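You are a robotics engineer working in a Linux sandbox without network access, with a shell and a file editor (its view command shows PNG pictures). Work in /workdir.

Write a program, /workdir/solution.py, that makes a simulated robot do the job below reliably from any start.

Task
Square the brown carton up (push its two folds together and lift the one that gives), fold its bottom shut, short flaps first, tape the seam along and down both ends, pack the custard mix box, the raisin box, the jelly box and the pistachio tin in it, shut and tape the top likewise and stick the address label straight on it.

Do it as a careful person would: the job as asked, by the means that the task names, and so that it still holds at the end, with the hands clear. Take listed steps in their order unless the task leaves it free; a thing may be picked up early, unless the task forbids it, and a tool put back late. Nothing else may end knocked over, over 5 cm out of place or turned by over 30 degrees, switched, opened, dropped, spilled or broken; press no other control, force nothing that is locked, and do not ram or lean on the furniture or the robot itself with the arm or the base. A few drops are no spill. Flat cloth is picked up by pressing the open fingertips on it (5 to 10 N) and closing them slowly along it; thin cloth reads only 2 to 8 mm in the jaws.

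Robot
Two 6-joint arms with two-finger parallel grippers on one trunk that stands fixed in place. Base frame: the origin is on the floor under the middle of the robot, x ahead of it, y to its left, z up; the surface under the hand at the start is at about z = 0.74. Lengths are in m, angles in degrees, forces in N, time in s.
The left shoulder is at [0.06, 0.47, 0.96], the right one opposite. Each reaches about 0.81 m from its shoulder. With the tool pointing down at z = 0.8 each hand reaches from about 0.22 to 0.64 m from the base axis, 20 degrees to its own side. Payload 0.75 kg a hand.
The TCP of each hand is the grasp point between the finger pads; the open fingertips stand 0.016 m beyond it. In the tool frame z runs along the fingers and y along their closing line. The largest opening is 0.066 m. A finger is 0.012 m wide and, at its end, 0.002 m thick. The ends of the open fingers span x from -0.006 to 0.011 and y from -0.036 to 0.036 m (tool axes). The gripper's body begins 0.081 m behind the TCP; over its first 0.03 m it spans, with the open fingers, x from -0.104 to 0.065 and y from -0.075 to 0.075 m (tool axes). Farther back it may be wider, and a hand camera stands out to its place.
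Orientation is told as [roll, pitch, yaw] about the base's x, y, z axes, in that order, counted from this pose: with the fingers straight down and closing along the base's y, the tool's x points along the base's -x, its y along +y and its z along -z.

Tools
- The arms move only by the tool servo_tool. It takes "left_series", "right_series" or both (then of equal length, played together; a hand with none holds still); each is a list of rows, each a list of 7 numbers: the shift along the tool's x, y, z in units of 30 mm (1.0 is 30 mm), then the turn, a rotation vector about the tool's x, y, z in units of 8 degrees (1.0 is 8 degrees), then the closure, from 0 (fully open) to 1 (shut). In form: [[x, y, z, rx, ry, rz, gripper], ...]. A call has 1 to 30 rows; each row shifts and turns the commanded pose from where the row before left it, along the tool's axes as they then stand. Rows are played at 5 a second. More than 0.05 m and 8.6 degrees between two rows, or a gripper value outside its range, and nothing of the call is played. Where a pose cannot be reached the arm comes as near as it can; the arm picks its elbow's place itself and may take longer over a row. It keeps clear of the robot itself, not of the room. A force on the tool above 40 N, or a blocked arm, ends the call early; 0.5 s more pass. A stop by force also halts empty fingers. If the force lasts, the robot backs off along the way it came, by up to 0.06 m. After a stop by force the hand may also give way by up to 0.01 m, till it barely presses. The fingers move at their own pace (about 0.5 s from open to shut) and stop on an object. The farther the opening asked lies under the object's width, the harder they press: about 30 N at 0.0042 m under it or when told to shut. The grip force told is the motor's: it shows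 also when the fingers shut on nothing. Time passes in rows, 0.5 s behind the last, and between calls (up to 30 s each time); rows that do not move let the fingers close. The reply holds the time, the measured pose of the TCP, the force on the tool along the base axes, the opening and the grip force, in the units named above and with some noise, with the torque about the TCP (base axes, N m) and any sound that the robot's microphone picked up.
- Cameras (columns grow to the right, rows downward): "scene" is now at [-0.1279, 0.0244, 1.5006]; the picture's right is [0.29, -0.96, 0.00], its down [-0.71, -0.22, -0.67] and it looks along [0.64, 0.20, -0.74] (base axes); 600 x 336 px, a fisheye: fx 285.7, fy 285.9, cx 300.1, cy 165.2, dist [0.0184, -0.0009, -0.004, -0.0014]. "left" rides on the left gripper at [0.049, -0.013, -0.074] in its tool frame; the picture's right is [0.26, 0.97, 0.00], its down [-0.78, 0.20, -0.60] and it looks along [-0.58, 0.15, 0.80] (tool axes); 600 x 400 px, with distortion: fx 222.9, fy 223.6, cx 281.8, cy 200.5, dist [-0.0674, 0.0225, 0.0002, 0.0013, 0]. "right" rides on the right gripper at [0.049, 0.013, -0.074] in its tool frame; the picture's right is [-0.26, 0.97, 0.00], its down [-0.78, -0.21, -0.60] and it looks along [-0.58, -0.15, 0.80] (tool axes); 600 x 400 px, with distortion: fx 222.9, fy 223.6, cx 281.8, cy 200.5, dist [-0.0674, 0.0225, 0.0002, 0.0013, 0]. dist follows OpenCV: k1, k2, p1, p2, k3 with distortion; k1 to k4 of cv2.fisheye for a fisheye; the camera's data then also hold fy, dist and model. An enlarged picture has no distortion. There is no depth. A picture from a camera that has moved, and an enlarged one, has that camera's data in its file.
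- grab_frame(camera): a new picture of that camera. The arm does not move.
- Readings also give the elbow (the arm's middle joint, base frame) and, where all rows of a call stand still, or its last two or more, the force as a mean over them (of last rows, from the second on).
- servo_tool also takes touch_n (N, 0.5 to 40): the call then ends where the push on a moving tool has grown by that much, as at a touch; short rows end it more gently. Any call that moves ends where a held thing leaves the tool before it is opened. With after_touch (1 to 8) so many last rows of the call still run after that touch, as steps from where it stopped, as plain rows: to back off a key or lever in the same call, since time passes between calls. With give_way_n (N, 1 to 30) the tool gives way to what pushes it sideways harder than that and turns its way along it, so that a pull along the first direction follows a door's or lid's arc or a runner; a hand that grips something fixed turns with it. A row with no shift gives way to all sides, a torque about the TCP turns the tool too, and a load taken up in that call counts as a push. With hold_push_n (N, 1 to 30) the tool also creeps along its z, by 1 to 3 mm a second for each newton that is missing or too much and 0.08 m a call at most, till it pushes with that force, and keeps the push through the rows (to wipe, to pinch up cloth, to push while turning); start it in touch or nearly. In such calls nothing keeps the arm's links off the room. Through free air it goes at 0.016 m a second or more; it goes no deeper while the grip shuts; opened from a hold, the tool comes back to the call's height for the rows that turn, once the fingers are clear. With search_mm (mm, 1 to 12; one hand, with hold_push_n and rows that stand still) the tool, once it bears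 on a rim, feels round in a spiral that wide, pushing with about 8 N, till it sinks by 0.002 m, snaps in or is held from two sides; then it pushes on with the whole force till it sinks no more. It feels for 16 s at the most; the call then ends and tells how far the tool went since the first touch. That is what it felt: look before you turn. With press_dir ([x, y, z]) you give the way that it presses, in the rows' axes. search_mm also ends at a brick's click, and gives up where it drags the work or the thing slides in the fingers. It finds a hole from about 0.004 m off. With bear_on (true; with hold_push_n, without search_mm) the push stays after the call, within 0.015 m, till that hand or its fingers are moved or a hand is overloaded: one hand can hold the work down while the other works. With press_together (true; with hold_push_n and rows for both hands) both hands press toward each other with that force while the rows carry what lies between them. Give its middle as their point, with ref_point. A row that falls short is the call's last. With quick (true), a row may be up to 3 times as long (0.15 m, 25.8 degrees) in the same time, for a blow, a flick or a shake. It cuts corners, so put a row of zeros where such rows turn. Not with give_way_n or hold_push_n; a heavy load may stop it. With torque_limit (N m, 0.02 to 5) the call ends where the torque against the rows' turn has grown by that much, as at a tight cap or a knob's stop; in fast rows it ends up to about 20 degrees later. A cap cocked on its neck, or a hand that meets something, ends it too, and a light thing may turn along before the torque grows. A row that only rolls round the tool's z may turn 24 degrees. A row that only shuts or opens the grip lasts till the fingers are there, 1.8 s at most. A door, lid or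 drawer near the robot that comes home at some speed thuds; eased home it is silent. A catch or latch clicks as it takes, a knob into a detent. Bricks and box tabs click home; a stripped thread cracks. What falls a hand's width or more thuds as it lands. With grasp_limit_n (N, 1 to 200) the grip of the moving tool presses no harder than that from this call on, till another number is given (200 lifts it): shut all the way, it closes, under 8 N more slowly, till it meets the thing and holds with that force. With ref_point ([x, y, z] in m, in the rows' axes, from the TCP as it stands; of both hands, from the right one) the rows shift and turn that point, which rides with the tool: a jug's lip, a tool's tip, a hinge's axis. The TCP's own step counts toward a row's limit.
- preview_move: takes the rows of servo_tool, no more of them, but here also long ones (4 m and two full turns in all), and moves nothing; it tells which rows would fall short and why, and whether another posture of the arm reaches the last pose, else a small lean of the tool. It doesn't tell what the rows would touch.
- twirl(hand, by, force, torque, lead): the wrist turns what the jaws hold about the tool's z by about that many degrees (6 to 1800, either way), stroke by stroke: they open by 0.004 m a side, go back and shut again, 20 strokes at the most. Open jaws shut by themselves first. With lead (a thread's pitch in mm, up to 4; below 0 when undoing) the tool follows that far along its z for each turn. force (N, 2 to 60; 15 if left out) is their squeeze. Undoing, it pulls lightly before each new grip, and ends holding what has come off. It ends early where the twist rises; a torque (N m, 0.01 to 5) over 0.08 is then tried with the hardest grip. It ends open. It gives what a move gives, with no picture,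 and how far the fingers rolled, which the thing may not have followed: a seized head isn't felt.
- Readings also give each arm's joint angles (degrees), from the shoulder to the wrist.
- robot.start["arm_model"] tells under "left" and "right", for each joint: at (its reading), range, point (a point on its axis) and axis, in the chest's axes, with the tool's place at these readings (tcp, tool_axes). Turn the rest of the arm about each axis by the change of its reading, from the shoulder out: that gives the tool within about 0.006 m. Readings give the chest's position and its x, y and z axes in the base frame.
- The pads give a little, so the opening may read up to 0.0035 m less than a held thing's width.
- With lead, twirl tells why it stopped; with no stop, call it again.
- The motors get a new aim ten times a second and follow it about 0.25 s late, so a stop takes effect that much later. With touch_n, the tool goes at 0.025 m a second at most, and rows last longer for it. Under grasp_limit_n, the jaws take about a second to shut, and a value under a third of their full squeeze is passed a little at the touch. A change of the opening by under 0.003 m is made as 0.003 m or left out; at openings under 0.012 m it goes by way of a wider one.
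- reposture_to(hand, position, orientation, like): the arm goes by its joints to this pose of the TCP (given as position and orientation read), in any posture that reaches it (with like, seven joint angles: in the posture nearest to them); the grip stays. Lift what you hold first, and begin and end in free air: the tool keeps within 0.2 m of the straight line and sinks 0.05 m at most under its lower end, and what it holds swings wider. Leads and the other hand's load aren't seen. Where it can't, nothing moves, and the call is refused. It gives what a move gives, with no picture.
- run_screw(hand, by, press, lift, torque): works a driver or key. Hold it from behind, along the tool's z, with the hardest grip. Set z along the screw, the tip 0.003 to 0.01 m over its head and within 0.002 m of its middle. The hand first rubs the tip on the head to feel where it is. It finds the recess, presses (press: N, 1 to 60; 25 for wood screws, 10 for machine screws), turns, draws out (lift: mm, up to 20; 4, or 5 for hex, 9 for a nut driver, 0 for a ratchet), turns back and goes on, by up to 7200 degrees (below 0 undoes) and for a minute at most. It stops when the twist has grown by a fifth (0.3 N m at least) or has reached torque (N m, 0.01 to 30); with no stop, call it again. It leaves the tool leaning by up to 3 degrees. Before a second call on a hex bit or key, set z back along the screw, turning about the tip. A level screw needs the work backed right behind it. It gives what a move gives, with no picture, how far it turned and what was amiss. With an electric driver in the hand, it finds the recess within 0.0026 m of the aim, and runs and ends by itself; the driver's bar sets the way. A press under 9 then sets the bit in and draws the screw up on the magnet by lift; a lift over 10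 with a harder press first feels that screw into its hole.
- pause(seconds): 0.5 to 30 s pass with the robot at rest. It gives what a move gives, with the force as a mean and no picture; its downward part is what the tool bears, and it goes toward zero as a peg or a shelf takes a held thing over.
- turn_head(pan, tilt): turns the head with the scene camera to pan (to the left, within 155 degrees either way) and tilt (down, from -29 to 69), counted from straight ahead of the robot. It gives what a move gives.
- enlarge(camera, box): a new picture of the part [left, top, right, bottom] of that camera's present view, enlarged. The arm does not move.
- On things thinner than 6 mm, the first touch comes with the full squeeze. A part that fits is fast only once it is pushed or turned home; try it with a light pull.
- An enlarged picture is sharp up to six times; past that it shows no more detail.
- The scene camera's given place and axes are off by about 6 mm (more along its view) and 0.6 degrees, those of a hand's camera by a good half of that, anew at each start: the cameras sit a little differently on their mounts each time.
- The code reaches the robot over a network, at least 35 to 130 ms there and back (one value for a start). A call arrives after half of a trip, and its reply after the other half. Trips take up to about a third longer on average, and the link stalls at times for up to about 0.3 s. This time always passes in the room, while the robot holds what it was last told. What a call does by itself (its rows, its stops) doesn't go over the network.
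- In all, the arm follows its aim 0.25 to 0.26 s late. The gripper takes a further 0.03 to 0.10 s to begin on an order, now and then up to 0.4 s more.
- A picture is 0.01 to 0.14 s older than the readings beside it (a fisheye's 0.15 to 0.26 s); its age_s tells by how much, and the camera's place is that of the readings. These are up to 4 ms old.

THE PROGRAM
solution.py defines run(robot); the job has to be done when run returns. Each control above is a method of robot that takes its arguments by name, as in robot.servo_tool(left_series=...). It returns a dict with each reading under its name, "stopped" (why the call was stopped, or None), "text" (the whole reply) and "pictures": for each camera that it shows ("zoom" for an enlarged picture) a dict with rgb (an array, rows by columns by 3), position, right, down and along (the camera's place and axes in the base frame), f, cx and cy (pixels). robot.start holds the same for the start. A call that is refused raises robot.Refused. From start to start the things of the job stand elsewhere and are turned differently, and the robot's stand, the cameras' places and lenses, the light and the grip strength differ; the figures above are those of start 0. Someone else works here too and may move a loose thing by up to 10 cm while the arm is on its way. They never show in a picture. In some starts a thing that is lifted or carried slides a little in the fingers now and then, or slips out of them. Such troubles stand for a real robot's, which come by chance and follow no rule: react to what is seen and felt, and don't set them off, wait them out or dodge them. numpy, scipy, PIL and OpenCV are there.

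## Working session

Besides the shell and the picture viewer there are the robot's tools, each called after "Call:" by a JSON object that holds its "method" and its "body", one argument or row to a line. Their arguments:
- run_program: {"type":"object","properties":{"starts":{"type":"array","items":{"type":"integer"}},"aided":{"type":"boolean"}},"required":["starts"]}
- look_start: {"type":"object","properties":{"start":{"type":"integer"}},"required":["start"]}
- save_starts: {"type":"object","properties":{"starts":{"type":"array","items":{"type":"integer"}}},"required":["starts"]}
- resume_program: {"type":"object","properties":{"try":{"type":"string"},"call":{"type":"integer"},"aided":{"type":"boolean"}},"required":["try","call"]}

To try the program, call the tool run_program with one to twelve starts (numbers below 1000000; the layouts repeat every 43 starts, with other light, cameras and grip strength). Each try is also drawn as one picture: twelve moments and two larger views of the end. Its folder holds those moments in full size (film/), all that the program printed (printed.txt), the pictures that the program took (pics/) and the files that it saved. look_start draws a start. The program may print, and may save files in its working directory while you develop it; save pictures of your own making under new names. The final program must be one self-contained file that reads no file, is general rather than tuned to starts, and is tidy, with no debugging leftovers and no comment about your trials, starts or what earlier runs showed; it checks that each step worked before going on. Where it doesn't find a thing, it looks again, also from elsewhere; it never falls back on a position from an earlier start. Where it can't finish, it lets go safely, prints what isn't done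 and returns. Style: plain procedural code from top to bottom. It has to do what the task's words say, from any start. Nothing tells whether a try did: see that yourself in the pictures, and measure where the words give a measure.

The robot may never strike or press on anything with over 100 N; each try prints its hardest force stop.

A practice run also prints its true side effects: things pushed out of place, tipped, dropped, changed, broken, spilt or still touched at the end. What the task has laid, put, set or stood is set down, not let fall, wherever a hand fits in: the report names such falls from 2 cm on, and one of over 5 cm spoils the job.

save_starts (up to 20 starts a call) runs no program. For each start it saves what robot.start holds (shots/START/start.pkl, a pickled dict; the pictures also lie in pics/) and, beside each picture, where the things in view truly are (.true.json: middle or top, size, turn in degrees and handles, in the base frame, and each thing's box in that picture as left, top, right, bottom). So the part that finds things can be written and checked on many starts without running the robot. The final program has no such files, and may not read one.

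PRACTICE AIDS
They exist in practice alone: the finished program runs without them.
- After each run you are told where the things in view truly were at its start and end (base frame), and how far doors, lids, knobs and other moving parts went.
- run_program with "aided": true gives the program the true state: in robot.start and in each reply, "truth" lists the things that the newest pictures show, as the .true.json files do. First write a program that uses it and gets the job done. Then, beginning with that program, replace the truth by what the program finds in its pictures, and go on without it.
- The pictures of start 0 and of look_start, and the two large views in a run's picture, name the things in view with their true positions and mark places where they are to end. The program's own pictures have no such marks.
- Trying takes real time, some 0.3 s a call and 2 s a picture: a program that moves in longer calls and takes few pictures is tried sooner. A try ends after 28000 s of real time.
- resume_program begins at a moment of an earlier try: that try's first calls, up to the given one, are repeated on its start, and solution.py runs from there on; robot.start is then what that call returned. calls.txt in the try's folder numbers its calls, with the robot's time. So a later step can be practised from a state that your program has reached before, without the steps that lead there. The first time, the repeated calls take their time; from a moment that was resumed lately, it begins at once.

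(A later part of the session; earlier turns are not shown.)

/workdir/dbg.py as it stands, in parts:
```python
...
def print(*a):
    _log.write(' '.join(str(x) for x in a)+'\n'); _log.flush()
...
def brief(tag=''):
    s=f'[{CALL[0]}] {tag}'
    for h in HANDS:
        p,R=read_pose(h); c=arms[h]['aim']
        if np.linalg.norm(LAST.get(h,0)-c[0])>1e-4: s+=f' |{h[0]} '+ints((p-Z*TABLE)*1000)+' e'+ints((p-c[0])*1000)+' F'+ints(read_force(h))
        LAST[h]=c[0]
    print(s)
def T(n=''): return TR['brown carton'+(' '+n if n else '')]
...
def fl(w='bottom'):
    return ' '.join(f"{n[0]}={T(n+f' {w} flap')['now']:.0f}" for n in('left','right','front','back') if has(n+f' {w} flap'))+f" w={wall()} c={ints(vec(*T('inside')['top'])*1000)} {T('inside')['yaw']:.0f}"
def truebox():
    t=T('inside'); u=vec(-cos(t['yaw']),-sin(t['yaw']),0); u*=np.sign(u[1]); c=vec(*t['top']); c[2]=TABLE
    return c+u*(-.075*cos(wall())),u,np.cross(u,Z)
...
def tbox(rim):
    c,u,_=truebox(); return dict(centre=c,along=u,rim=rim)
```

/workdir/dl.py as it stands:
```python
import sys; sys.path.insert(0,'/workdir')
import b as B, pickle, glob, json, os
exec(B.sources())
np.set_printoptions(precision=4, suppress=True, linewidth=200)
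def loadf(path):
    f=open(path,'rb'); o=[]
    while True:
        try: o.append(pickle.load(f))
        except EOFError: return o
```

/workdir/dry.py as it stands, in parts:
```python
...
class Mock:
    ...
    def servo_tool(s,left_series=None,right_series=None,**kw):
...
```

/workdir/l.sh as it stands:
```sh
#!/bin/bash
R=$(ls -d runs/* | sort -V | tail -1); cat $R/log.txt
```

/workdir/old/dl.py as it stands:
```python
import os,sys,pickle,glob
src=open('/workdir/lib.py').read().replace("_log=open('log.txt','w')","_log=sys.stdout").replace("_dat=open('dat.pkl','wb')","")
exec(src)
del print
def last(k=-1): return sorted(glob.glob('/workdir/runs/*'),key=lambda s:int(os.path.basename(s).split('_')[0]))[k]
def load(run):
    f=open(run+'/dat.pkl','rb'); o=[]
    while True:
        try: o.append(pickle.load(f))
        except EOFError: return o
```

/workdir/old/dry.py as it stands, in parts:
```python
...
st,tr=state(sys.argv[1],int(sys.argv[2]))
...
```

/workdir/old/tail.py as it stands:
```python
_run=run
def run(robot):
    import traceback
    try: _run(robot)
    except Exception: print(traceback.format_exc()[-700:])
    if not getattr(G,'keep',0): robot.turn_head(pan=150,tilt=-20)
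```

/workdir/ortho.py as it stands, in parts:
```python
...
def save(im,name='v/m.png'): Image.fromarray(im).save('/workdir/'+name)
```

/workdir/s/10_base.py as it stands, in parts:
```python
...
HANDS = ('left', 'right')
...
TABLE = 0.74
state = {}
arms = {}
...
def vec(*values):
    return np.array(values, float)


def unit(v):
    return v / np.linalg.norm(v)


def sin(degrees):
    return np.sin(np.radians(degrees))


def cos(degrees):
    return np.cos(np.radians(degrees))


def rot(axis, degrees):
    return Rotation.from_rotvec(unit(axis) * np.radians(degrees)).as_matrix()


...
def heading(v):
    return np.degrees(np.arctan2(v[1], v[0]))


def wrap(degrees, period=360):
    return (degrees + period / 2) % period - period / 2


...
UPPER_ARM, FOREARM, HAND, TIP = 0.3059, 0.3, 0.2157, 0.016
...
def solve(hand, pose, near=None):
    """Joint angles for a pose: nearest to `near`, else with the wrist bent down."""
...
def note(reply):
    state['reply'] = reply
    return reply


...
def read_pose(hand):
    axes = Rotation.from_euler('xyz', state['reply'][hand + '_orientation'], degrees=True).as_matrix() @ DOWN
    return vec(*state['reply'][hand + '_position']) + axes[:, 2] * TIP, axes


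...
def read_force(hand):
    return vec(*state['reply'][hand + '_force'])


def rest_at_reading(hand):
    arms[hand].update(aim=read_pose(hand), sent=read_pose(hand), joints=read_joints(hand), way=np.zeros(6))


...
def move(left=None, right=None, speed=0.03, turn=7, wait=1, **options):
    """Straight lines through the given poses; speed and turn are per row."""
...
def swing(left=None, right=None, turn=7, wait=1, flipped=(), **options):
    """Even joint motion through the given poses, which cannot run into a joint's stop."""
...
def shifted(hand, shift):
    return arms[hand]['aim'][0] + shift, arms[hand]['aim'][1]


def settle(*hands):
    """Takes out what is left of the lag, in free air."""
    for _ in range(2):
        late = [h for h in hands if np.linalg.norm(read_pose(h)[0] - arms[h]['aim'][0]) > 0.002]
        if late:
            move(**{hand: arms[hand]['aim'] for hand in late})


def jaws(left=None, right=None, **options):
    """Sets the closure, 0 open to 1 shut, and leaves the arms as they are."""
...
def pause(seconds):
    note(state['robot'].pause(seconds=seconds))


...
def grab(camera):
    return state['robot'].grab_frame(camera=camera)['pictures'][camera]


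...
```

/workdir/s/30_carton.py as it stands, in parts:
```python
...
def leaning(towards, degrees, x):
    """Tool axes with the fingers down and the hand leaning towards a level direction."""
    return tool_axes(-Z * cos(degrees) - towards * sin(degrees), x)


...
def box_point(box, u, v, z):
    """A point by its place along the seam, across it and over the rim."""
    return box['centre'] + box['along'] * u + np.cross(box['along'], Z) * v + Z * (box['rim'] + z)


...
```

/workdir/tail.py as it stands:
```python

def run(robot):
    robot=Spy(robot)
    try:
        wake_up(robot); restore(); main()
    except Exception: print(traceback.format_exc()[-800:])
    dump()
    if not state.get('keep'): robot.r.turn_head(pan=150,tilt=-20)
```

View /workdir/v/m.png

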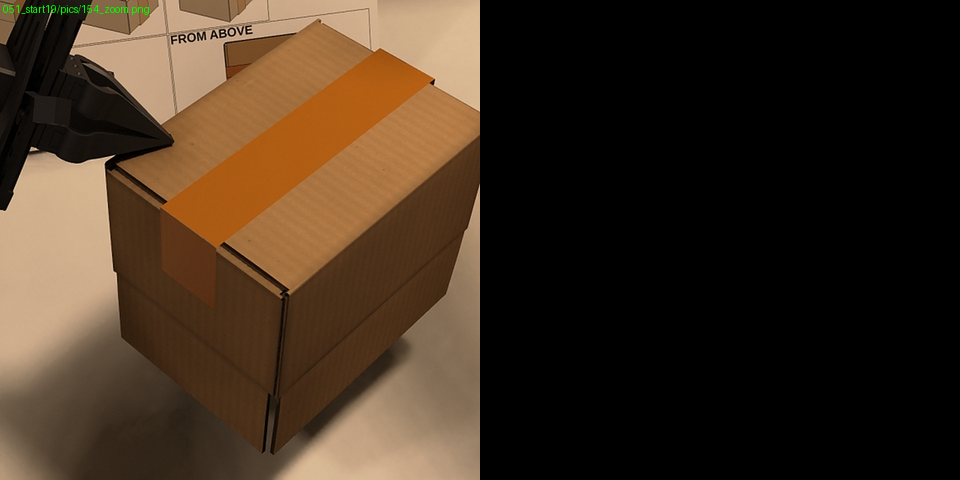

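```bash
cd /workdir && python3 - <<'E'
from dl import *
for run,calls in((50,(66,67,68,69,72,78)),(51,(3,6,9,11,13,14,15))):
  for d in B.load(run):
    if d[0] in calls:
        state['reply']=d[2]; box=d[4]['box']; t=box['along']; P,R=read_pose('left'); o=P-box_point(box,0,0,0)
        print(run,d[0],np.round(vec(o@t,o@np.cross(t,Z),o[2])*1000),d[2]['left_force'],d[2]['left_finger_gap'],d[2]['left_finger_force'],d[3]['brown carton inside']['top'])
E
python3 - <<'E'
from PIL import Image
a=Image.open('/workdir/runs/051_start19/pics/154_zoom.png'); a.crop((90,80,330,260)).resize((720,540),Image.LANCZOS).save('/workdir/v/m.png')
E
```

```text
50 66 [70.  0. 11.] [1.0, -3.5, -2.1] 0.066 0.0 [0.366, -0.19, 0.916]
50 67 [59. 62. 17.] [-4.6, 4.5, 0.7] 0.0 26.0 [0.366, -0.19, 0.916]
50 68 [60. 62.  2.] [2.1, 0.5, 27.8] 0.0 26.1 [0.366, -0.19, 0.916]
50 69 [60. 62.  2.] [1.1, -0.3, 28.0] 0.0 26.8 [0.366, -0.19, 0.916]
50 72 [60. 62.  2.] [0.0, -0.3, 27.2] 0.0 26.2 [0.366, -0.19, 0.916]
50 78 [60. 62.  2.] [1.1, -0.6, 26.5] 0.0 27.1 [0.366, -0.19, 0.916]
51 3 [60. 62.  2.] [0.3, 0.1, 27.3] 0.0 27.1 [0.366, -0.19, 0.916]
51 6 [60. 62.  2.] [1.0, -0.2, 26.6] 0.0 26.9 [0.366, -0.19, 0.916]
51 9 [60. 62.  2.] [0.8, 0.1, 27.4] 0.0 27.1 [0.366, -0.19, 0.916]
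51 11 [60. 62.  2.] [-0.2, 0.1, 26.8] 0.0 26.8 [0.366, -0.19, 0.916]
51 13 [60. 62.  2.] [-0.1, 1.6, 27.1] 0.0 26.8 [0.366, -0.19, 0.916]
51 14 [59. 61. 75.] [0.0, -1.4, -3.5] 0.0 27.2 [0.365, -0.191, 0.989]
51 15 [59. 61. 75.] [0.0, -1.4, -3.5] 0.0 27.2 [0.365, -0.191, 0.989]
```

View /workdir/v/m.png

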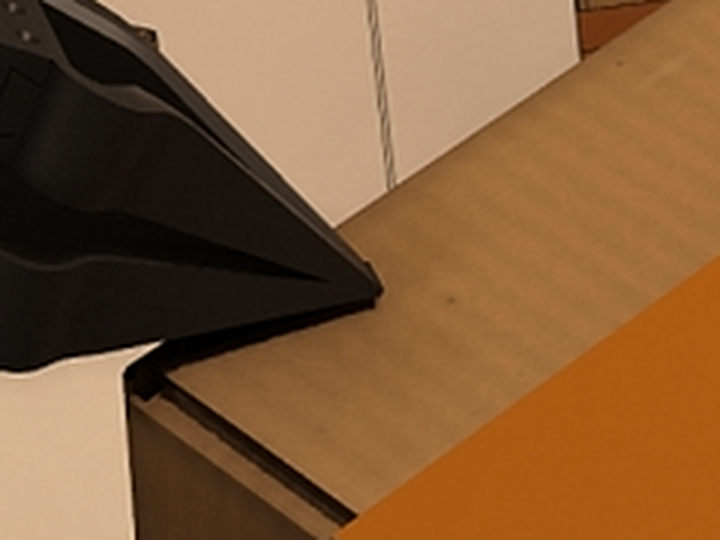

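```bash
cd /workdir && cat >> x/g.py <<'E'
def put_back():
    P,R=state['gun_place']; gx=unit(R[:,0]*vec(1,1,0)); gy=np.cross(Z,gx); nose=P+gx*.19; nose[2]=TABLE
    swing(right=(vec(.38,-.47,TABLE+.33),R),turn=8)
    def at(a,z=0): return nose+rot(gy,a)@(P-nose)+Z*z,R
    move(right=at(50,.03)); move(right=[at(a) for a in(50,40,30,20,10,0)],speed=.01,free=False); grab('scene'); print(TR['red tape gun'])
    jaws(right=0); move(right=shifted('right',Z*.15)); grab('scene'); print(TR['red tape gun'])
def quarter(c,t,h,goal,gt,sign=1,F=8,tilt=50):
    """grasp at height h over c; turn by 90 about t"""
    dh=wrap(heading(gt)-heading(t))
    def hands(k,lift=0,out=0):
        tt=rot(Z,dh*k)@t; G=c+Z*h+(goal-c-Z*h)*k+Z*lift; M=rot(tt,sign*(90*k-45))
        return dict(left=(G+tt*(.111+out),M@leaning(tt,tilt,tt)),right=(G-tt*(.111+out),M@leaning(-tt,tilt,-tt))),tt
    arms['left']['grip']=arms['right']['grip']=0.
    swing(**hands(0,.06,.06)[0]); move(**hands(0,0,.015)[0],speed=.02); settle(*HANDS); brief('near '+fl())
    for f in(2,F): move(**hands(0)[0],speed=.005,free=False,push={'left':-t*f,'right':t*f}); brief(fl())
    for k,lift in((0,.012),(.2,.035),(.4,.045),(.6,.045),(.8,.035),(1,.012),(1,-.002)):
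        H,tt=hands(k,lift); move(**H,speed=.01,turn=4,free=False,wait=0,push={'left':-tt*F,'right':tt*F}); brief(f"{k} {T('inside')['top']}")
    move(**hands(1,0,.02)[0],speed=.006,free=False); move(**hands(1,.08,.06)[0],speed=.02); grab('scene'); tr('carton')
E
cat > x/a.py <<'E'
def main():
    box=state['box']; t=box['along']
    jaws(left=.8); move(left=shifted('left',Z*.08)); grab('scene'); brief(fl())
    put_back()
    box=state['box']=tbox(.181); del state['gunP']
    quarter(box['centre'],box['along'],.12,vec(.42,-.19,TABLE+.077),vec(cos(105),sin(105),0))
E
./b.py g,a 51 13 && V=1 python3 dry.py | cut -c1-140 | grep -v LOW
```

```text
resume 051_start19 118
1 {'l': '48 43 77 73 39 13'} 
2 {'l': '48 34 68 63 44 29'} 
4 {'r': '0 -11 95 0 89 170'} 
Traceback (most recent call last):
  File "/workdir/dry.py", line 65, in <module>
    L['wake_up'](L['Spy'](Mock())); L['restore'](); L['main'](); print('dry ok')
                                                    ~~~~~~~~~^^
  File "<string>", line 640, in main
  File "<string>", line 623, in put_back
  File "<string>", line 229, in move
  File "<string>", line 188, in play
  File "<string>", line 175, in commands
RuntimeError: the right hand cannot reach [ 0.506 -0.451  0.922]
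```

```bash
cd /workdir && sed -i "s/P,R=state\['gun_place'\]; gx=/P,R=state['gun_place']; R=rot(Z,8)@R; gx=/" x/g.py && ./b.py g,a 51 13 && V=1 python3 dry.py | cut -c1-140 | grep -v LOW
```

```text
resume 051_start19 118
1 {'l': '48 43 77 73 39 13'} 
2 {'l': '48 34 68 63 44 29'} 
4 {'r': '0 -10 95 0 89 162'} 
5 {'r': '3 16 90 0 68 165'} 
9 {'r': '0 5 111 1 59 161'} 
Traceback (most recent call last):
  File "/workdir/dry.py", line 65, in <module>
    L['wake_up'](L['Spy'](Mock())); L['restore'](); L['main'](); print('dry ok')
                                                    ~~~~~~~~~^^
  File "<string>", line 642, in main
  File "<string>", line 632, in quarter
  File "<string>", line 243, in swing
RuntimeError: the right hand cannot reach [ 0.462 -0.332  0.92 ]
```

```bash
cd /workdir && python3 - <<'E'
from dl import *
for hd,G in((124,vec(.366,-.19,.86)),(115,vec(.39,-.19,.88)),(105,vec(.42,-.19,.817)),(95,vec(.42,-.17,.817))):
  t=vec(cos(hd),sin(hd),0)
  for th in(-75,-45,0,15,45):
    M=rot(t,th); o=[]
    for h,s in(('left',1),('right',-1)):
        q=solve(h,(G+s*t*.111,M@leaning(s*t,50,s*t))); o.append(None if q is None else np.round(q).astype(int).tolist())
    print(hd,th,o)
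E
```

```text
124 -75 [[85, 54, 76, -97, 67, 51], [-4, 36, 119, 87, 81, 127]]
124 -45 [[82, 43, 83, -84, 48, 64], [-1, 28, 114, 70, 71, 168]]
124 0 [[71, 34, 93, -68, 12, 78], [6, 34, 91, 43, 85, -134]]
124 15 [[66, 33, 95, 82, 2, -64], [8, 40, 81, 38, 95, -118]]
124 45 [[58, 36, 98, 117, 28, -81], [11, 55, 60, 37, 117, -90]]
115 -75 [[79, 46, 87, -110, 57, 58], [-5, 30, 125, 94, 77, 126]]
115 -45 [[75, 38, 90, -95, 35, 65], [-2, 23, 119, 75, 67, 170]]
115 0 [[62, 32, 91, 15, 7, -17], [4, 30, 95, 46, 82, -129]]
115 15 [[58, 33, 90, 66, 16, -58], [5, 36, 85, 42, 92, -114]]
115 45 [[51, 39, 88, 91, 39, -63], [8, 50, 65, 41, 114, -86]]
105 -75 [[70, 53, 90, -135, 51, 76], [-4, 41, 127, 108, 77, 113]]
105 -45 [[65, 45, 92, -132, 25, 92], [-2, 31, 123, 89, 60, 157]]
105 0 [[54, 43, 84, 74, 17, -88], [2, 35, 100, 52, 70, -134]]
105 15 [[50, 46, 79, 73, 30, -77], [3, 41, 91, 46, 81, -117]]
105 45 [[44, 55, 68, 79, 53, -61], [4, 55, 69, 43, 103, -88]]
95 -75 [[62, 50, 98, -160, 50, 91], [3, 40, 138, 127, 79, 104]]
95 -45 [[57, 42, 97, -173, 22, 122], [3, 27, 134, 109, 55, 147]]
95 0 [[47, 45, 81, 71, 30, -94], [4, 29, 112, 62, 60, -135]]
95 15 [[44, 49, 74, 67, 43, -80], [4, 34, 103, 54, 70, -117]]
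95 45 [[39, 62, 55, 70, 67, -57], [4, 48, 85, 49, 92, -89]]
```

```bash
cd /workdir && sed -i "s/M@leaning(-tt,tilt,-tt)/M@leaning(-tt,tilt,tt)/; s/F=8,tilt=50/F=8,tilt=42/" x/g.py && sed -i "s/del state\['gunP'\]/del state['gunP'],state['box']/; s/cos(105),sin(105)/cos(108),sin(108)/" x/a.py && ./b.py g,a 51 13 && V=1 python3 dry.py | cut -c1-140 | grep -v LOW
```

```text
resume 051_start19 118
1 {'l': '48 43 77 73 39 13'} 
2 {'l': '48 34 68 63 44 29'} 
4 {'r': '0 -10 95 0 89 162'} 
5 {'r': '3 16 90 0 68 165'} 
9 {'r': '0 5 111 1 59 161'} 
11 {'l': '85 30 89 -69 56 52', 'r': '-6 19 109 63 72 -1'} 
12 {'l': '83 43 79 -72 54 53', 'r': '-1 24 117 71 63 -12'} 
13 {'l': '82 45 74 -70 54 50', 'r': '1 23 119 72 62 -13'} 
14 {'l': '81 45 73 -71 53 50', 'r': '3 23 119 72 63 -14'} 
15 {'l': '81 44 73 -70 54 48', 'r': '3 21 119 71 64 -12'} 
16 {'l': '75 36 80 -56 37 44', 'r': '6 19 111 55 66 18'} 
17 {'l': '67 32 82 -25 22 20', 'r': '8 23 99 44 74 43'} 
18 {'l': '58 34 81 28 23 -25', 'r': '10 31 87 38 85 63'} 
19 {'l': '51 41 74 57 38 -46', 'r': '10 42 74 36 97 79'} 
20 {'l': '45 54 62 69 55 -48', 'r': '10 56 60 38 109 93'} 
21 {'l': '45 56 62 70 55 -49', 'r': '10 58 59 37 108 93'} 
22 {'l': '43 52 69 71 55 -54', 'r': '5 58 58 35 110 93'} 
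23 {'l': '41 38 81 69 58 -51', 'r': '1 53 52 35 121 97'} 
dry ok
```

Call:
{"method": "resume_program", "body": {
  "try": "051_start19",
  "call": 118,
  "aided": true
}}

```text
start 19: the program ran to its end; ended at 301 s after 26 calls; force stops 0; side effects: none; picture: runs/052_start19/film.png
truly, at the start (base frame, m): brown carton middle [0.397, -0.025, 0.742], turned -90.0 degrees; custard mix box middle [0.288, 0.195, 0.771], turned -87.0 degrees; brown carton inside top [0.35, -0.025, 0.818], turned -90.0 degrees; raisin box middle [0.398, 0.19, 0.765], turned -87.0 degrees; jelly box middle [0.398, 0.31, 0.764], turned -3.0 degrees; pistachio tin middle [0.288, 0.32, 0.771], turned -90.0 degrees; address label middle [0.572, 0.2, 0.815], turned -90.0 degrees; brown carton left bottom flap middle [0.31, 0.005, 0.748], turned to 0.0 degrees (shut 90.0, open 0.0); brown carton front bottom flap middle [0.306, -0.025, 0.742], turned to 0.0 degrees (shut 90.0, open 0.0); brown carton left wall middle [0.397, 0.005, 0.748], turned to 2.0 degrees (shut 90.0, open 0.0); brown carton back bottom flap middle [0.306, -0.175, 0.751], turned to 0.0 degrees (shut 90.0, open 0.0); brown carton back wall middle [0.397, -0.175, 0.751], turned to 178.0 degrees (shut 90.0, open 0.0); brown carton left top flap middle [0.485, 0.005, 0.748], turned to 0.0 degrees (shut 90.0, open 0.0); brown carton front top flap middle [0.489, -0.025, 0.742], turned to 0.0 degrees (shut 90.0, open 0.0); brown carton back top flap middle [0.489, -0.175, 0.751], turned to 0.0 degrees (shut 90.0, open 0.0); goods board middle [0.348, 0.25, 0.745], turned -90.0 degrees
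truly, at the end (base frame, m): brown carton middle [0.308, -0.218, 0.869], turned -73.0 degrees; brown carton inside top [0.381, -0.196, 0.916], turned -73.0 degrees; brown carton left wall middle [0.351, -0.094, 0.869], turned to 90.1 degrees (shut 90.0, open 0.0); brown carton right wall middle [0.412, -0.298, 0.869], turned to 90.1 degrees (shut 90.0, open 0.0); brown carton left bottom flap middle [0.362, -0.13, 0.918], turned to 89.8 degrees (shut 90.0, open 0.0); brown carton right bottom flap middle [0.401, -0.262, 0.918], turned to 89.8 degrees (shut 90.0, open 0.0); brown carton left top flap middle [0.351, -0.094, 0.782], turned to 1.4 degrees (shut 90.0, open 0.0); red tape gun middle [0.478, -0.43, 0.769], turned 16.0 degrees; brown carton right top flap middle [0.412, -0.298, 0.782], turned to 0.0 degrees (shut 90.0, open 0.0); brown carton back bottom flap middle [0.418, -0.185, 0.922], turned to 90.1 degrees (shut 90.0, open 0.0); brown carton back wall middle [0.455, -0.174, 0.869], turned to 89.9 degrees (shut 90.0, open 0.0); brown carton front bottom flap middle [0.344, -0.207, 0.922], turned to 90.1 degrees (shut 90.0, open 0.0); brown carton back top flap middle [0.454, -0.174, 0.778], turned to 1.2 degrees (shut 90.0, open 0.0); carton leaflet middle [0.748, -0.16, 0.873], turned -90.0 degrees
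truly, parts that move: brown carton left bottom flap turns from 90 (shut) to 0 (open) degrees: 0 at the start, 0 to 90 on the way, 89.8 at the end; brown carton front bottom flap turns from 90 (shut) to 0 (open) degrees: 0 at the start, 0 to 90.3 on the way, 90.1 at the end; brown carton left wall turns from 90 (shut) to 0 (open) degrees: 2 at the start, 2 to 90.1 on the way, 90.1 at the end; brown carton back bottom flap turns from 90 (shut) to 0 (open) degrees: 0 at the start, 0 to 90.3 on the way, 90.1 at the end; brown carton back wall turns from 90 (shut) to 0 (open) degrees: 178 at the start, 89.9 to 178 on the way, 89.9 at the end; brown carton left top flap turns from 90 (shut) to 0 (open) degrees: 0 at the start, 0 to 1.9 on the way, 1.4 at the end; brown carton front top flap turns from 90 (shut) to 0 (open) degrees: 0 at the start, 0 to 1.1 on the way, 1 at the end; brown carton back top flap turns from 90 (shut) to 0 (open) degrees: 0 at the start, -1.4 to 1.4 on the way, 1.2 at the end
```

```bash
cd /workdir && ./l.sh | sed 's/l=90 r=90 f=90 b=90 //' | cut -c1-260
```

```text
[3] w=90.1 c=393,-214,916 -67 |l 384,-105,259 e0,0,-5 F1,-1,-3 |r 534,-399,499 e-1,-6,0 F-3,0,-7
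{'name': 'red tape gun', 'centre': [0.478, -0.429, 0.771], 'size': [0.307, 0.125, 0.058], 'yaw': 16.0, 'tilt': 1, 'foot_top_z': [0.74, 0.803], 'handles': [[0.393, -0.471, 0.773]]}
{'name': 'red tape gun', 'centre': [0.478, -0.43, 0.769], 'size': [0.307, 0.125, 0.058], 'yaw': 16.0, 'tilt': 0, 'foot_top_z': [0.74, 0.798], 'handles': [[0.392, -0.472, 0.769]]}
[13] near w=90.1 c=393,-214,916 -67 |l 344,-98,121 e1,0,1 F0,-1,2 |r 442,-330,119 e0,0,-1 F2,0,1
[14] w=90.1 c=393,-213,916 -70 |l 349,-111,120 e0,1,0 F-2,6,2 |r 434,-315,121 e-2,2,1 F3,-2,-2
[15] w=90.1 c=393,-213,916 -70
[16] 0 [0.393, -0.213, 0.916] |l 350,-111,128 e0,1,-4 F-2,5,-3 |r 434,-315,133 e-3,1,1 F3,-7,-3
[17] 0.2 [0.393, -0.21, 0.916] |l 355,-106,143 e-2,0,-3 F0,0,-3 |r 439,-312,150 e-1,0,4 F1,-8,-3
[18] 0.4 [0.391, -0.208, 0.916] |l 362,-101,146 e-2,0,-2 F-2,5,-3 |r 443,-310,150 e0,-3,2 F-1,-8,0
[19] 0.6 [0.389, -0.205, 0.916] |l 370,-95,142 e-1,0,3 F-7,12,0 |r 448,-307,141 e1,-3,2 F-1,-9,0
[20] 0.8 [0.387, -0.204, 0.917] |l 379,-91,124 e1,-1,3 F-7,14,1 |r 454,-305,122 e3,-5,1 F-1,-10,0
[21] 1 [0.383, -0.2, 0.918] |l 386,-86,92 e1,-1,3 F-9,15,2 |r 458,-299,90 e4,-4,1 F-3,-11,1
[22] 1 [0.384, -0.2, 0.918] |l 387,-85,77 e1,-1,2 F-8,15,2 |r 460,-299,77 e5,-3,2 F0,-10,2
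   T {'name': 'brown carton', 'centre': [0.308, -0.218, 0.869], 'size': [0.21, 0.106, 0.004], 'yaw': -73.0, 'tilt': 90, 'foot_top_z': [0.816, 0.922]}
   T {'name': 'brown carton inside', 'top': [0.381, -0.196, 0.916], 'size': [0.198, 0.138], 'yaw': -73.0}
   T {'name': 'brown carton left bottom flap', 'centre': [0.362, -0.13, 0.918], 'handles': [[0.394, -0.152, 0.918]], 'axis': [0.96, 0.29, 0.0], 'pivot': [0.351, -0.094, 0.918], 'now': 89.8}
   T {'name': 'brown carton back bottom flap', 'centre': [0.418, -0.185, 0.922], 'handles': [[0.4, -0.226, 0.922]], 'axis': [0.29, -0.96, 0.0], 'pivot': [0.455, -0.174, 0.922], 'now': 90.1}
   T {'name': 'brown carton back wall', 'centre': [0.455, -0.174, 0.869], 'axis': [0.0, 0.0, 1.0], 'pivot': [0.483, -0.275, 0.869], 'now': 89.9}
   T {'name': 'brown carton left wall', 'centre': [0.351, -0.094, 0.869], 'axis': [0.0, 0.0, 1.0], 'pivot': [0.423, -0.074, 0.869], 'now': 90.1}
   T {'name': 'brown carton front bottom flap', 'centre': [0.344, -0.207, 0.922], 'handles': [[0.363, -0.166, 0.922]], 'axis': [-0.29, 0.96, 0.0], 'pivot': [0.308, -0.218, 0.922], 'now': 90.1}
   T {'name': 'brown carton back top flap', 'centre': [0.454, -0.174, 0.778], 'handles': [[0.454, -0.174, 0.748]], 'axis': [-0.29, 0.96, 0.0], 'pivot': [0.455, -0.174, 0.816], 'now': 1.2}
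   T {'name': 'brown carton left top flap', 'centre': [0.351, -0.094, 0.782], 'handles': [[0.352, -0.095, 0.752]], 'axis': [-0.96, -0.29, 0.0], 'pivot': [0.351, -0.094, 0.82], 'now': 1.4}
   T {'name': 'brown carton front top flap', 'centre': [0.309, -0.218, 0.778], 'handles': [[0.309, -0.218, 0.748]], 'axis': [0.29, -0.96, 0.0], 'pivot': [0.308, -0.218, 0.816], 'now': 1.0}
   T {'name': 'brown carton right bottom flap', 'centre': [0.404, -0.247, 0.918], 'handles': [[0.367, -0.235, 0.918]], 'axis': [-0.83, -0.55, 0.0], 'pivot': [0.425, -0.279, 0.918], 'now': 89.9}
   T {'name': 'brown carton right wall', 'centre': [0.425, -0.278, 0.869], 'axis': [0.0, 0.0, 1.0], 'pivot': [0.361, -0.318, 0.869], 'now': 89.8}
   T {'name': 'brown carton right top flap', 'centre': [0.424, -0.276, 0.782], 'handles': [[0.424, -0.276, 0.752]], 'axis': [0.84, 0.54, 0.0], 'pivot': [0.424, -0.276, 0.82], 'now': -0.0}
```

```bash
cd /workdir && ls runs/052*/film runs/052*/pics; tail -28 runs/052*/calls.txt | cut -c1-60 | awk 'NR%3==0'; python3 - <<'E'
from PIL import Image
import glob
f=sorted(glob.glob('runs/052*/film/*'))[5:11]
im=[Image.open(x) for x in f]; print(im[0].size)
W,H=im[0].size
o=Image.new('RGB',(1200,600))
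for i,a in enumerate(im): o.paste(a.crop((int(W*.3),int(H*.35),int(W*.7),int(H*.89))).resize((400,300),Image.LANCZOS),(i%3*400,i//3*300))
o.save('v/m.png')
E
```

```text
runs/052_start19/film:
00_217s.png
01_229s.png
02_243s.png
03_256s.png
04_256s.png
05_270s.png
06_270s.png
07_270s.png
08_273s.png
09_288s.png
10_298s.png
11_301s.png

runs/052_start19/pics:
156_scene.json
156_scene.png
161_scene.json
161_scene.png
164_scene.json
164_scene.png
180_scene.json
180_scene.png
119 254.7 s servo_tool
122 262.5 s servo_tool
125 270.2 s grab_frame
128 273.1 s grab_frame
131 281.4 s servo_tool
134 284.8 s servo_tool
137 289.8 s servo_tool
140 294.0 s servo_tool
143 297.5 s grab_frame
(640, 400)
```

View /workdir/v/m.png

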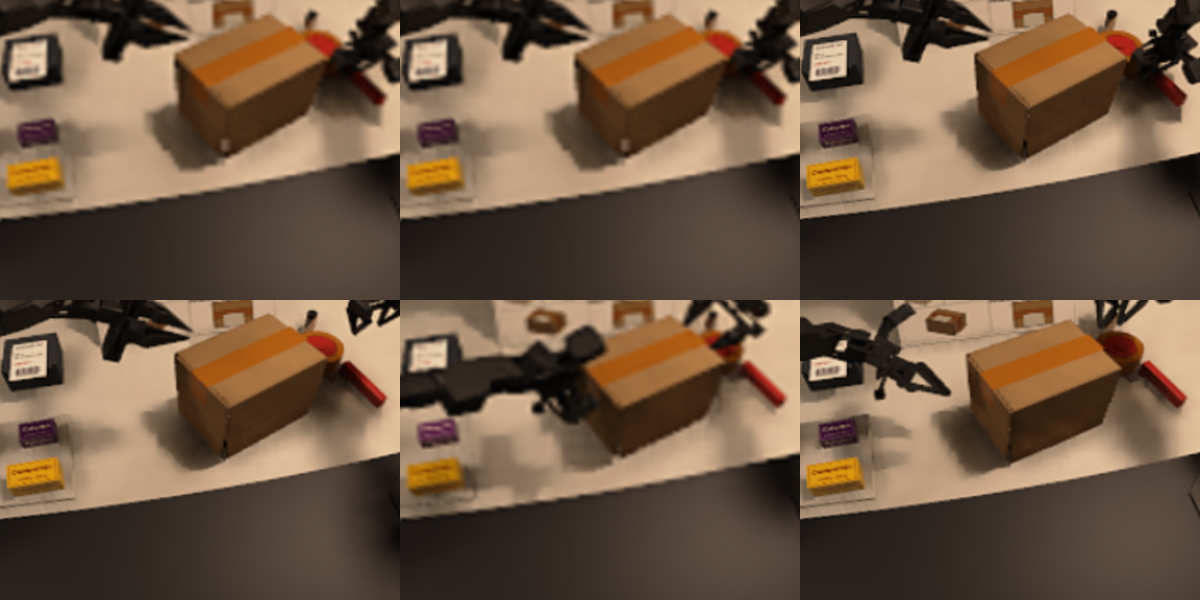

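```bash
cd /workdir && cat > x/a.py <<'E'
def main():
    c,t,_=truebox(); G=c+Z*.12; M=rot(t,-45)
    def hands(lift): return dict(left=(G+Z*lift+t*.111,M@leaning(t,42,t)),right=(G+Z*lift-t*.111,M@leaning(-t,42,t)))
    def go(lift,f):
        move(**hands(lift),speed=.005,free=False,push={'left':-t*f,'right':t*f})
        print(lift,f,T('inside')['top'],[round((read_pose(h)[0]-G)@t*1000) for h in HANDS],[round(read_force(h)@t,1) for h in HANDS])
    for f in(2,8,14,20): go(0,f)
    go(.03,20)
    for f in(16,12,8,4): go(.03,f)
E
./b.py g,a 52 13 && python3 dry.py | cut -c1-140 | grep -v LOW
```

```text
resume 052_start19 131
dry ok
```

Call:
{"method": "resume_program", "body": {
  "try": "052_start19",
  "call": 131,
  "aided": true
}}

```text
start 19: the program ran to its end; ended at 295 s after 10 calls; force stops 0; side effects: kit carton right is still touched; kit carton left is still touched; picture: runs/053_start19/film.png
truly, at the start (base frame, m): brown carton middle [0.397, -0.025, 0.742], turned -90.0 degrees; custard mix box middle [0.288, 0.195, 0.771], turned -87.0 degrees; brown carton inside top [0.35, -0.025, 0.818], turned -90.0 degrees; raisin box middle [0.398, 0.19, 0.765], turned -87.0 degrees; jelly box middle [0.398, 0.31, 0.764], turned -3.0 degrees; pistachio tin middle [0.288, 0.32, 0.771], turned -90.0 degrees; address label middle [0.572, 0.2, 0.815], turned -90.0 degrees; brown carton left bottom flap middle [0.31, 0.005, 0.748], turned to 0.0 degrees (shut 90.0, open 0.0); brown carton front bottom flap middle [0.306, -0.025, 0.742], turned to 0.0 degrees (shut 90.0, open 0.0); brown carton left wall middle [0.397, 0.005, 0.748], turned to 2.0 degrees (shut 90.0, open 0.0); brown carton back bottom flap middle [0.306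, -0.175, 0.751], turned to 0.0 degrees (shut 90.0, open 0.0); brown carton back wall middle [0.397, -0.175, 0.751], turned to 178.0 degrees (shut 90.0, open 0.0); brown carton left top flap middle [0.485, 0.005, 0.748], turned to 0.0 degrees (shut 90.0, open 0.0); brown carton front top flap middle [0.489, -0.025, 0.742], turned to 0.0 degrees (shut 90.0, open 0.0); brown carton back top flap middle [0.489, -0.175, 0.751], turned to 0.0 degrees (shut 90.0, open 0.0); goods board middle [0.348, 0.25, 0.745], turned -90.0 degrees
truly, at the end (base frame, m): brown carton middle [0.328, -0.238, 0.869], turned -69.0 degrees; brown carton inside top [0.4, -0.211, 0.916], turned -69.0 degrees; brown carton right wall middle [0.438, -0.31, 0.869], turned to 90.1 degrees (shut 90.0, open 0.0); brown carton left wall middle [0.362, -0.111, 0.869], turned to 90.1 degrees (shut 90.0, open 0.0); brown carton left bottom flap middle [0.375, -0.147, 0.918], turned to 89.8 degrees (shut 90.0, open 0.0); brown carton right bottom flap middle [0.424, -0.275, 0.918], turned to 89.8 degrees (shut 90.0, open 0.0); brown carton front bottom flap middle [0.364, -0.225, 0.922], turned to 90.1 degrees (shut 90.0, open 0.0); brown carton right top flap middle [0.438, -0.311, 0.782], turned to 0.0 degrees (shut 90.0, open 0.0); brown carton left top flap middle [0.362, -0.111, 0.782], turned to -0.0 degrees (shut 90.0, open 0.0); brown carton back bottom flap middle [0.436, -0.197, 0.922], turned to 90.1 degrees (shut 90.0, open 0.0); brown carton back wall middle [0.471, -0.183, 0.869], turned to 89.9 degrees (shut 90.0, open 0.0); red tape gun middle [0.478, -0.43, 0.769], turned 16.0 degrees; brown carton front top flap middle [0.329, -0.238, 0.778], turned to 1.0 degrees (shut 90.0, open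 0.0); brown carton back top flap middle [0.471, -0.183, 0.778], turned to 1.2 degrees (shut 90.0, open 0.0); carton leaflet middle [0.748, -0.16, 0.873], turned -90.0 degrees; label feeder middle [0.598, 0.2, 0.777], turned -90.0 degrees
truly, parts that move: brown carton left bottom flap turns from 90 (shut) to 0 (open) degrees: 0 at the start, 0 to 89.9 on the way, 89.8 at the end; brown carton front bottom flap turns from 90 (shut) to 0 (open) degrees: 0 at the start, 0 to 90.2 on the way, 90.1 at the end; brown carton left wall turns from 90 (shut) to 0 (open) degrees: 2 at the start, 2 to 90.1 on the way, 90.1 at the end; brown carton back bottom flap turns from 90 (shut) to 0 (open) degrees: 0 at the start, 0 to 90.2 on the way, 90.1 at the end; brown carton back wall turns from 90 (shut) to 0 (open) degrees: 178 at the start, 89.9 to 178 on the way, 89.9 at the end; brown carton left top flap turns from 90 (shut) to 0 (open) degrees: 0 at the start, 0 to 0 on the way, -0 at the end; brown carton front top flap turns from 90 (shut) to 0 (open) degrees: 0 at the start, 0 to 1.1 on the way, 1 at the end; brown carton back top flap turns from 90 (shut) to 0 (open) degrees: 0 at the start, -1.4 to 1.4 on the way, 1.2 at the end
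```

```bash
cd /workdir && ./l.sh | cut -c1-260
```

```text
0 2 [0.393, -0.213, 0.916] [112, -109] [np.float64(6.1), np.float64(-4.5)]
0 8 [0.393, -0.213, 0.916] [112, -109] [np.float64(13.2), np.float64(-10.2)]
0 14 [0.394, -0.212, 0.916] [112, -108] [np.float64(24.7), np.float64(-16.0)]
0 20 [0.395, -0.213, 0.916] [111, -109] [np.float64(28.3), np.float64(-23.5)]
STOP 5 stopped in row 1 (right hand): the arm was blocked (hand on something outside); the commanded pose is now the 
   R 5 {'stops so far': 1}
0.03 20 [0.395, -0.213, 0.916] [111, -109] [np.float64(1.9), np.float64(0.0)]
   R 6 {'stops so far': 1}
0.03 16 [0.399, -0.212, 0.916] [111, -107] [np.float64(13.9), np.float64(-16.1)]
   R 7 {'stops so far': 1}
0.03 12 [0.399, -0.212, 0.917] [111, -106] [np.float64(9.4), np.float64(-10.8)]
   R 8 {'stops so far': 1}
0.03 8 [0.399, -0.212, 0.917] [111, -107] [np.float64(5.3), np.float64(-8.9)]
   R 9 {'stops so far': 1}
0.03 4 [0.4, -0.211, 0.916] [111, -108] [np.float64(0.4), np.float64(-3.8)]
```

```bash
cd /workdir && cat > x/a.py <<'E'
def main():
  for grip,tilt,th in((.9,42,-45),(1.,42,-45),(0.,70,-20),(.9,70,-20)):
    c,t,_=truebox(); G=c+Z*.12; M=rot(t,th)
    def hands(lift,o=0): return dict(left=(G+Z*lift+t*(.111+o),M@leaning(t,tilt,t)),right=(G+Z*lift-t*(.111+o),M@leaning(-t,tilt,t)))
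    def go(lift,f):
        move(**hands(lift),speed=.005,free=False,wait=0,push={'left':-t*f,'right':t*f})
        print(grip,tilt,lift,f,T('inside')['top'],[round((read_pose(h)[0]-G)@t*1000) for h in HANDS],[round((read_pose(h)[0]-G)@Z*1000) for h in HANDS],[round(read_force(h)@t) for h in HANDS])
    arms['left']['grip']=arms['right']['grip']=grip
    move(**hands(0,.02)); go(0,3); go(0,12); go(.015,12); pause(2); print(T('inside')['top']); go(0,12); move(**hands(0,.02),speed=.005,free=False)
E
./b.py g,a 52 13 && python3 dry.py | cut -c1-140 | grep -v LOW
```

```text
resume 052_start19 131
15 {'l': '65 38 101 -170 31 152', 'r': '-7 40 96 60 91 17'}  JUMP 21
dry ok
```

Call:
{"method": "resume_program", "body": {
  "try": "052_start19",
  "call": 131,
  "aided": true
}}

```text
start 19: the program ran to its end; ended at 305 s after 15 calls; force stops 0; side effects: none; picture: runs/054_start19/film.png
truly, at the start (base frame, m): brown carton middle [0.397, -0.025, 0.742], turned -90.0 degrees; custard mix box middle [0.288, 0.195, 0.771], turned -87.0 degrees; brown carton inside top [0.35, -0.025, 0.818], turned -90.0 degrees; raisin box middle [0.398, 0.19, 0.765], turned -87.0 degrees; jelly box middle [0.398, 0.31, 0.764], turned -3.0 degrees; pistachio tin middle [0.288, 0.32, 0.771], turned -90.0 degrees; address label middle [0.572, 0.2, 0.815], turned -90.0 degrees; brown carton left bottom flap middle [0.31, 0.005, 0.748], turned to 0.0 degrees (shut 90.0, open 0.0); brown carton front bottom flap middle [0.306, -0.025, 0.742], turned to 0.0 degrees (shut 90.0, open 0.0); brown carton left wall middle [0.397, 0.005, 0.748], turned to 2.0 degrees (shut 90.0, open 0.0); brown carton back bottom flap middle [0.306, -0.175, 0.751], turned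 to 0.0 degrees (shut 90.0, open 0.0); brown carton back wall middle [0.397, -0.175, 0.751], turned to 178.0 degrees (shut 90.0, open 0.0); brown carton left top flap middle [0.485, 0.005, 0.748], turned to 0.0 degrees (shut 90.0, open 0.0); brown carton front top flap middle [0.489, -0.025, 0.742], turned to 0.0 degrees (shut 90.0, open 0.0); brown carton back top flap middle [0.489, -0.175, 0.751], turned to 0.0 degrees (shut 90.0, open 0.0); goods board middle [0.348, 0.25, 0.745], turned -90.0 degrees
truly, at the end (base frame, m): brown carton middle [0.315, -0.229, 0.869], turned -71.0 degrees; brown carton left wall middle [0.352, -0.103, 0.869], turned to 90.1 degrees (shut 90.0, open 0.0); brown carton right wall middle [0.423, -0.304, 0.869], turned to 90.1 degrees (shut 90.0, open 0.0); brown carton left bottom flap middle [0.365, -0.139, 0.918], turned to 89.8 degrees (shut 90.0, open 0.0); brown carton left top flap middle [0.352, -0.103, 0.782], turned to -0.0 degrees (shut 90.0, open 0.0); brown carton right bottom flap middle [0.41, -0.268, 0.918], turned to 89.8 degrees (shut 90.0, open 0.0); brown carton right top flap middle [0.423, -0.304, 0.782], turned to 0.0 degrees (shut 90.0, open 0.0); red tape gun middle [0.478, -0.43, 0.769], turned 16.0 degrees; brown carton front bottom flap middle [0.351, -0.217, 0.922], turned to 90.1 degrees (shut 90.0, open 0.0); brown carton back bottom flap middle [0.424, -0.191, 0.922], turned to 90.1 degrees (shut 90.0, open 0.0); brown carton back wall middle [0.46, -0.178, 0.869], turned to 89.9 degrees (shut 90.0, open 0.0); brown carton front top flap middle [0.316, -0.229, 0.778], turned to 1.0 degrees (shut 90.0, open 0.0); carton leaflet middle [0.748, -0.16, 0.873], turned -90.0 degrees
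truly, parts that move: brown carton left bottom flap turns from 90 (shut) to 0 (open) degrees: 0 at the start, 0 to 89.9 on the way, 89.8 at the end; brown carton front bottom flap turns from 90 (shut) to 0 (open) degrees: 0 at the start, 0 to 90.2 on the way, 90.1 at the end; brown carton left wall turns from 90 (shut) to 0 (open) degrees: 2 at the start, 2 to 90.1 on the way, 90.1 at the end; brown carton back bottom flap turns from 90 (shut) to 0 (open) degrees: 0 at the start, 0 to 90.2 on the way, 90.1 at the end; brown carton back wall turns from 90 (shut) to 0 (open) degrees: 178 at the start, 89.9 to 178 on the way, 89.9 at the end; brown carton left top flap turns from 90 (shut) to 0 (open) degrees: 0 at the start, 0 to 0 on the way, -0 at the end; brown carton front top flap turns from 90 (shut) to 0 (open) degrees: 0 at the start, 0 to 1 on the way, 1 at the end; brown carton back top flap turns from 90 (shut) to 0 (open) degrees: 0 at the start, 0 to 0 on the way, 0 at the end
```

```bash
cd /workdir && ./l.sh | cut -c1-260
```

```text
0.9 42 0 3 [0.393, -0.213, 0.916] [112, -109] [4, 2] [9, -5]
0.9 42 0 12 [0.394, -0.213, 0.916] [112, -109] [4, 2] [18, -15]
0.9 42 0.015 12 [0.392, -0.213, 0.916] [112, -108] [12, 18] [11, -13]
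[0.392, -0.213, 0.916]
0.9 42 0 12 [0.393, -0.214, 0.916] [111, -110] [7, 2] [12, -14]
1.0 42 0 3 [0.391, -0.208, 0.916] [111, -109] [4, 1] [10, -5]
1.0 42 0 12 [0.391, -0.209, 0.916] [110, -110] [4, 3] [20, -15]
1.0 42 0.015 12 [0.389, -0.209, 0.916] [110, -110] [13, 17] [12, -14]
[0.39, -0.209, 0.916]
1.0 42 0 12 [0.39, -0.21, 0.916] [109, -110] [6, 1] [13, -15]
53, in run
    wake_up(robot); restore(); main()
                               ~~~~^^
  File "solution.py", line 645, in main
    move(**hands(0,.02)); go(0,3); go(0,12); go(.015,12); pause(2); print(T('inside')['top']); go(0,12); move(**hands(0,.02),speed=.005,free=False)
    ~~~~^^^^^^^^^^^^^^^^
  File "solution.py", line 229, in move
    return play({hand: path[1:] + path[-1:] * wait for hand, path in paths.items()}, **options)
  File "solution.py", line 188, in play
    plans = {hand: commands(hand, paths[hand], push[hand]) for hand in paths}
                   ~~~~~~~~^^^^^^^^^^^^^^^^^^^^^^^^^^^^^^^
  File "solution.py", line 175, in commands
    raise RuntimeError(f'the {hand} hand cannot reach {np.round(pose[0], 3)}')
RuntimeError: the left hand cannot reach [ 0.345 -0.08   0.86 ]
```

```bash
cd /workdir && cat > x/a.py <<'E'
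def main():
    c,t,_=truebox(); G=c+Z*.125; a=np.cross(t,Z)
    def hands(lift,o=0): return dict(left=(G+Z*lift+t*(.111+o),leaning(t,tilt,t)),right=(G+Z*lift-t*(.111+o),leaning(-t,tilt,t)))
    def say(tag): print(tag,T('inside')['top'],[round((read_pose(h)[0]-G)@t*1000) for h in HANDS],[round((read_pose(h)[0]-G)@Z*1000) for h in HANDS],[round(read_force(h)@t) for h in HANDS])
    def go(lift,f,v=.005): move(**hands(lift),speed=v,free=False,wait=0,push={'left':-t*f,'right':t*f}); say(f'{tilt} {lift} {f}')
    tilt=42; move(**hands(0,.02)); go(0,3); go(0,10); go(.04,10,.04); go(0,10); go(0,1)
    rows=lambda dz,n:{h+'_series':[[*map(float,read_pose(h)[1].T@Z*dz/.03),0.,0.,0.,0.]]*n for h in HANDS}
    P,R=read_pose('right'); ref=[float(x) for x in R.T@(G-P+R[:,2]*TIP)]
    r=note(state['robot'].servo_tool(**{k:[[0.]*7]*8+v for k,v in rows(.004,8).items()},hold_push_n=10,press_together=True,ref_point=ref)); say('together'); print(r['text'][:300])
    r=note(state['robot'].servo_tool(**rows(-.004,8),hold_push_n=10,press_together=True,ref_point=ref)); say('down')
    for h in HANDS: rest_at_reading(h); arms[h]['push']=0*Z
    move(**hands(0,.03),free=False)
    c,t,_=truebox(); G=c+Z*.125
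    tilt=80; swing(**hands(0,.03),flipped=['left']); go(0,3); go(0,10); go(.02,10); go(0,10)
E
./b.py g,a 52 13 && V=1 python3 dry.py | cut -c1-140 | tail -6
```

```text
resume 052_start19 131
10 {'l': '61 39 105 -7 -46 4', 'r': '-8 48 86 59 103 38'}  SING left 1
11 {'l': '61 43 97 -7 -41 4', 'r': '-4 46 91 61 100 37'} 
12 {'l': '62 43 97 -7 -41 4', 'r': '-1 46 91 61 100 36'} 
13 {'l': '62 40 97 -7 -39 5', 'r': '-1 43 91 61 101 38'} 
14 {'l': '62 43 97 -7 -41 4', 'r': '-1 46 91 61 100 36'} 
dry ok
```

Call:
{"method": "resume_program", "body": {
  "try": "052_start19",
  "call": 131,
  "aided": true
}}

```text
start 19: the program ran to its end; ended at 309 s after 15 calls; force stops 3, the hardest at 47 N; side effects: kit gun is still touched; picture: runs/055_start19/film.png
truly, at the start (base frame, m): brown carton middle [0.397, -0.025, 0.742], turned -90.0 degrees; custard mix box middle [0.288, 0.195, 0.771], turned -87.0 degrees; brown carton inside top [0.35, -0.025, 0.818], turned -90.0 degrees; raisin box middle [0.398, 0.19, 0.765], turned -87.0 degrees; jelly box middle [0.398, 0.31, 0.764], turned -3.0 degrees; pistachio tin middle [0.288, 0.32, 0.771], turned -90.0 degrees; address label middle [0.572, 0.2, 0.815], turned -90.0 degrees; brown carton left bottom flap middle [0.31, 0.005, 0.748], turned to 0.0 degrees (shut 90.0, open 0.0); brown carton front bottom flap middle [0.306, -0.025, 0.742], turned to 0.0 degrees (shut 90.0, open 0.0); brown carton left wall middle [0.397, 0.005, 0.748], turned to 2.0 degrees (shut 90.0, open 0.0); brown carton back bottom flap middle [0.306, -0.175, 0.751], turned to 0.0 degrees (shut 90.0, open 0.0); brown carton back wall middle [0.397, -0.175, 0.751], turned to 178.0 degrees (shut 90.0, open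 0.0); brown carton left top flap middle [0.485, 0.005, 0.748], turned to 0.0 degrees (shut 90.0, open 0.0); brown carton front top flap middle [0.489, -0.025, 0.742], turned to 0.0 degrees (shut 90.0, open 0.0); brown carton back top flap middle [0.489, -0.175, 0.751], turned to 0.0 degrees (shut 90.0, open 0.0); goods board middle [0.348, 0.25, 0.745], turned -90.0 degrees
truly, at the end (base frame, m): brown carton middle [0.32, -0.232, 0.869], turned -68.0 degrees; brown carton inside top [0.391, -0.203, 0.916], turned -68.0 degrees; address label middle [0.572, 0.2, 0.815], turned -90.0 degrees; brown carton left wall middle [0.351, -0.103, 0.869], turned to 90.1 degrees (shut 90.0, open 0.0); brown carton right wall middle [0.432, -0.301, 0.869], turned to 90.1 degrees (shut 90.0, open 0.0); brown carton left bottom flap middle [0.366, -0.139, 0.918], turned to 89.8 degrees (shut 90.0, open 0.0); brown carton right bottom flap middle [0.417, -0.266, 0.918], turned to 89.8 degrees (shut 90.0, open 0.0); brown carton right top flap middle [0.431, -0.301, 0.782], turned to 0.0 degrees (shut 90.0, open 0.0); brown carton left top flap middle [0.351, -0.103, 0.782], turned to -0.0 degrees (shut 90.0, open 0.0); brown carton back bottom flap middle [0.427, -0.188, 0.922], turned to 90.1 degrees (shut 90.0, open 0.0); brown carton front bottom flap middle [0.355, -0.217, 0.922], turned to 90.1 degrees (shut 90.0, open 0.0); brown carton back wall middle [0.462, -0.173, 0.869], turned to 89.9 degrees (shut 90.0, open 0.0); red tape gun middle [0.482, -0.425, 0.769], turned 17.0 degrees; brown carton front top flap middle [0.321, -0.231, 0.778], turned to 1.0 degrees (shut 90.0, open 0.0); carton leaflet middle [0.748, -0.16, 0.873], turned -90.0 degrees; label feeder middle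 [0.598, 0.2, 0.777], turned -90.0 degrees
truly, parts that move: brown carton left bottom flap turns from 90 (shut) to 0 (open) degrees: 0 at the start, 0 to 89.9 on the way, 89.8 at the end; brown carton front bottom flap turns from 90 (shut) to 0 (open) degrees: 0 at the start, 0 to 90.2 on the way, 90.1 at the end; brown carton left wall turns from 90 (shut) to 0 (open) degrees: 2 at the start, 2 to 90.1 on the way, 90.1 at the end; brown carton back bottom flap turns from 90 (shut) to 0 (open) degrees: 0 at the start, 0 to 90.2 on the way, 90.1 at the end; brown carton back wall turns from 90 (shut) to 0 (open) degrees: 178 at the start, 89.9 to 178 on the way, 89.9 at the end; brown carton left top flap turns from 90 (shut) to 0 (open) degrees: 0 at the start, 0 to 0 on the way, -0 at the end; brown carton front top flap turns from 90 (shut) to 0 (open) degrees: 0 at the start, 0 to 1 on the way, 1 at the end; brown carton back top flap turns from 90 (shut) to 0 (open) degrees: 0 at the start, 0 to 0 on the way, 0 at the end
```

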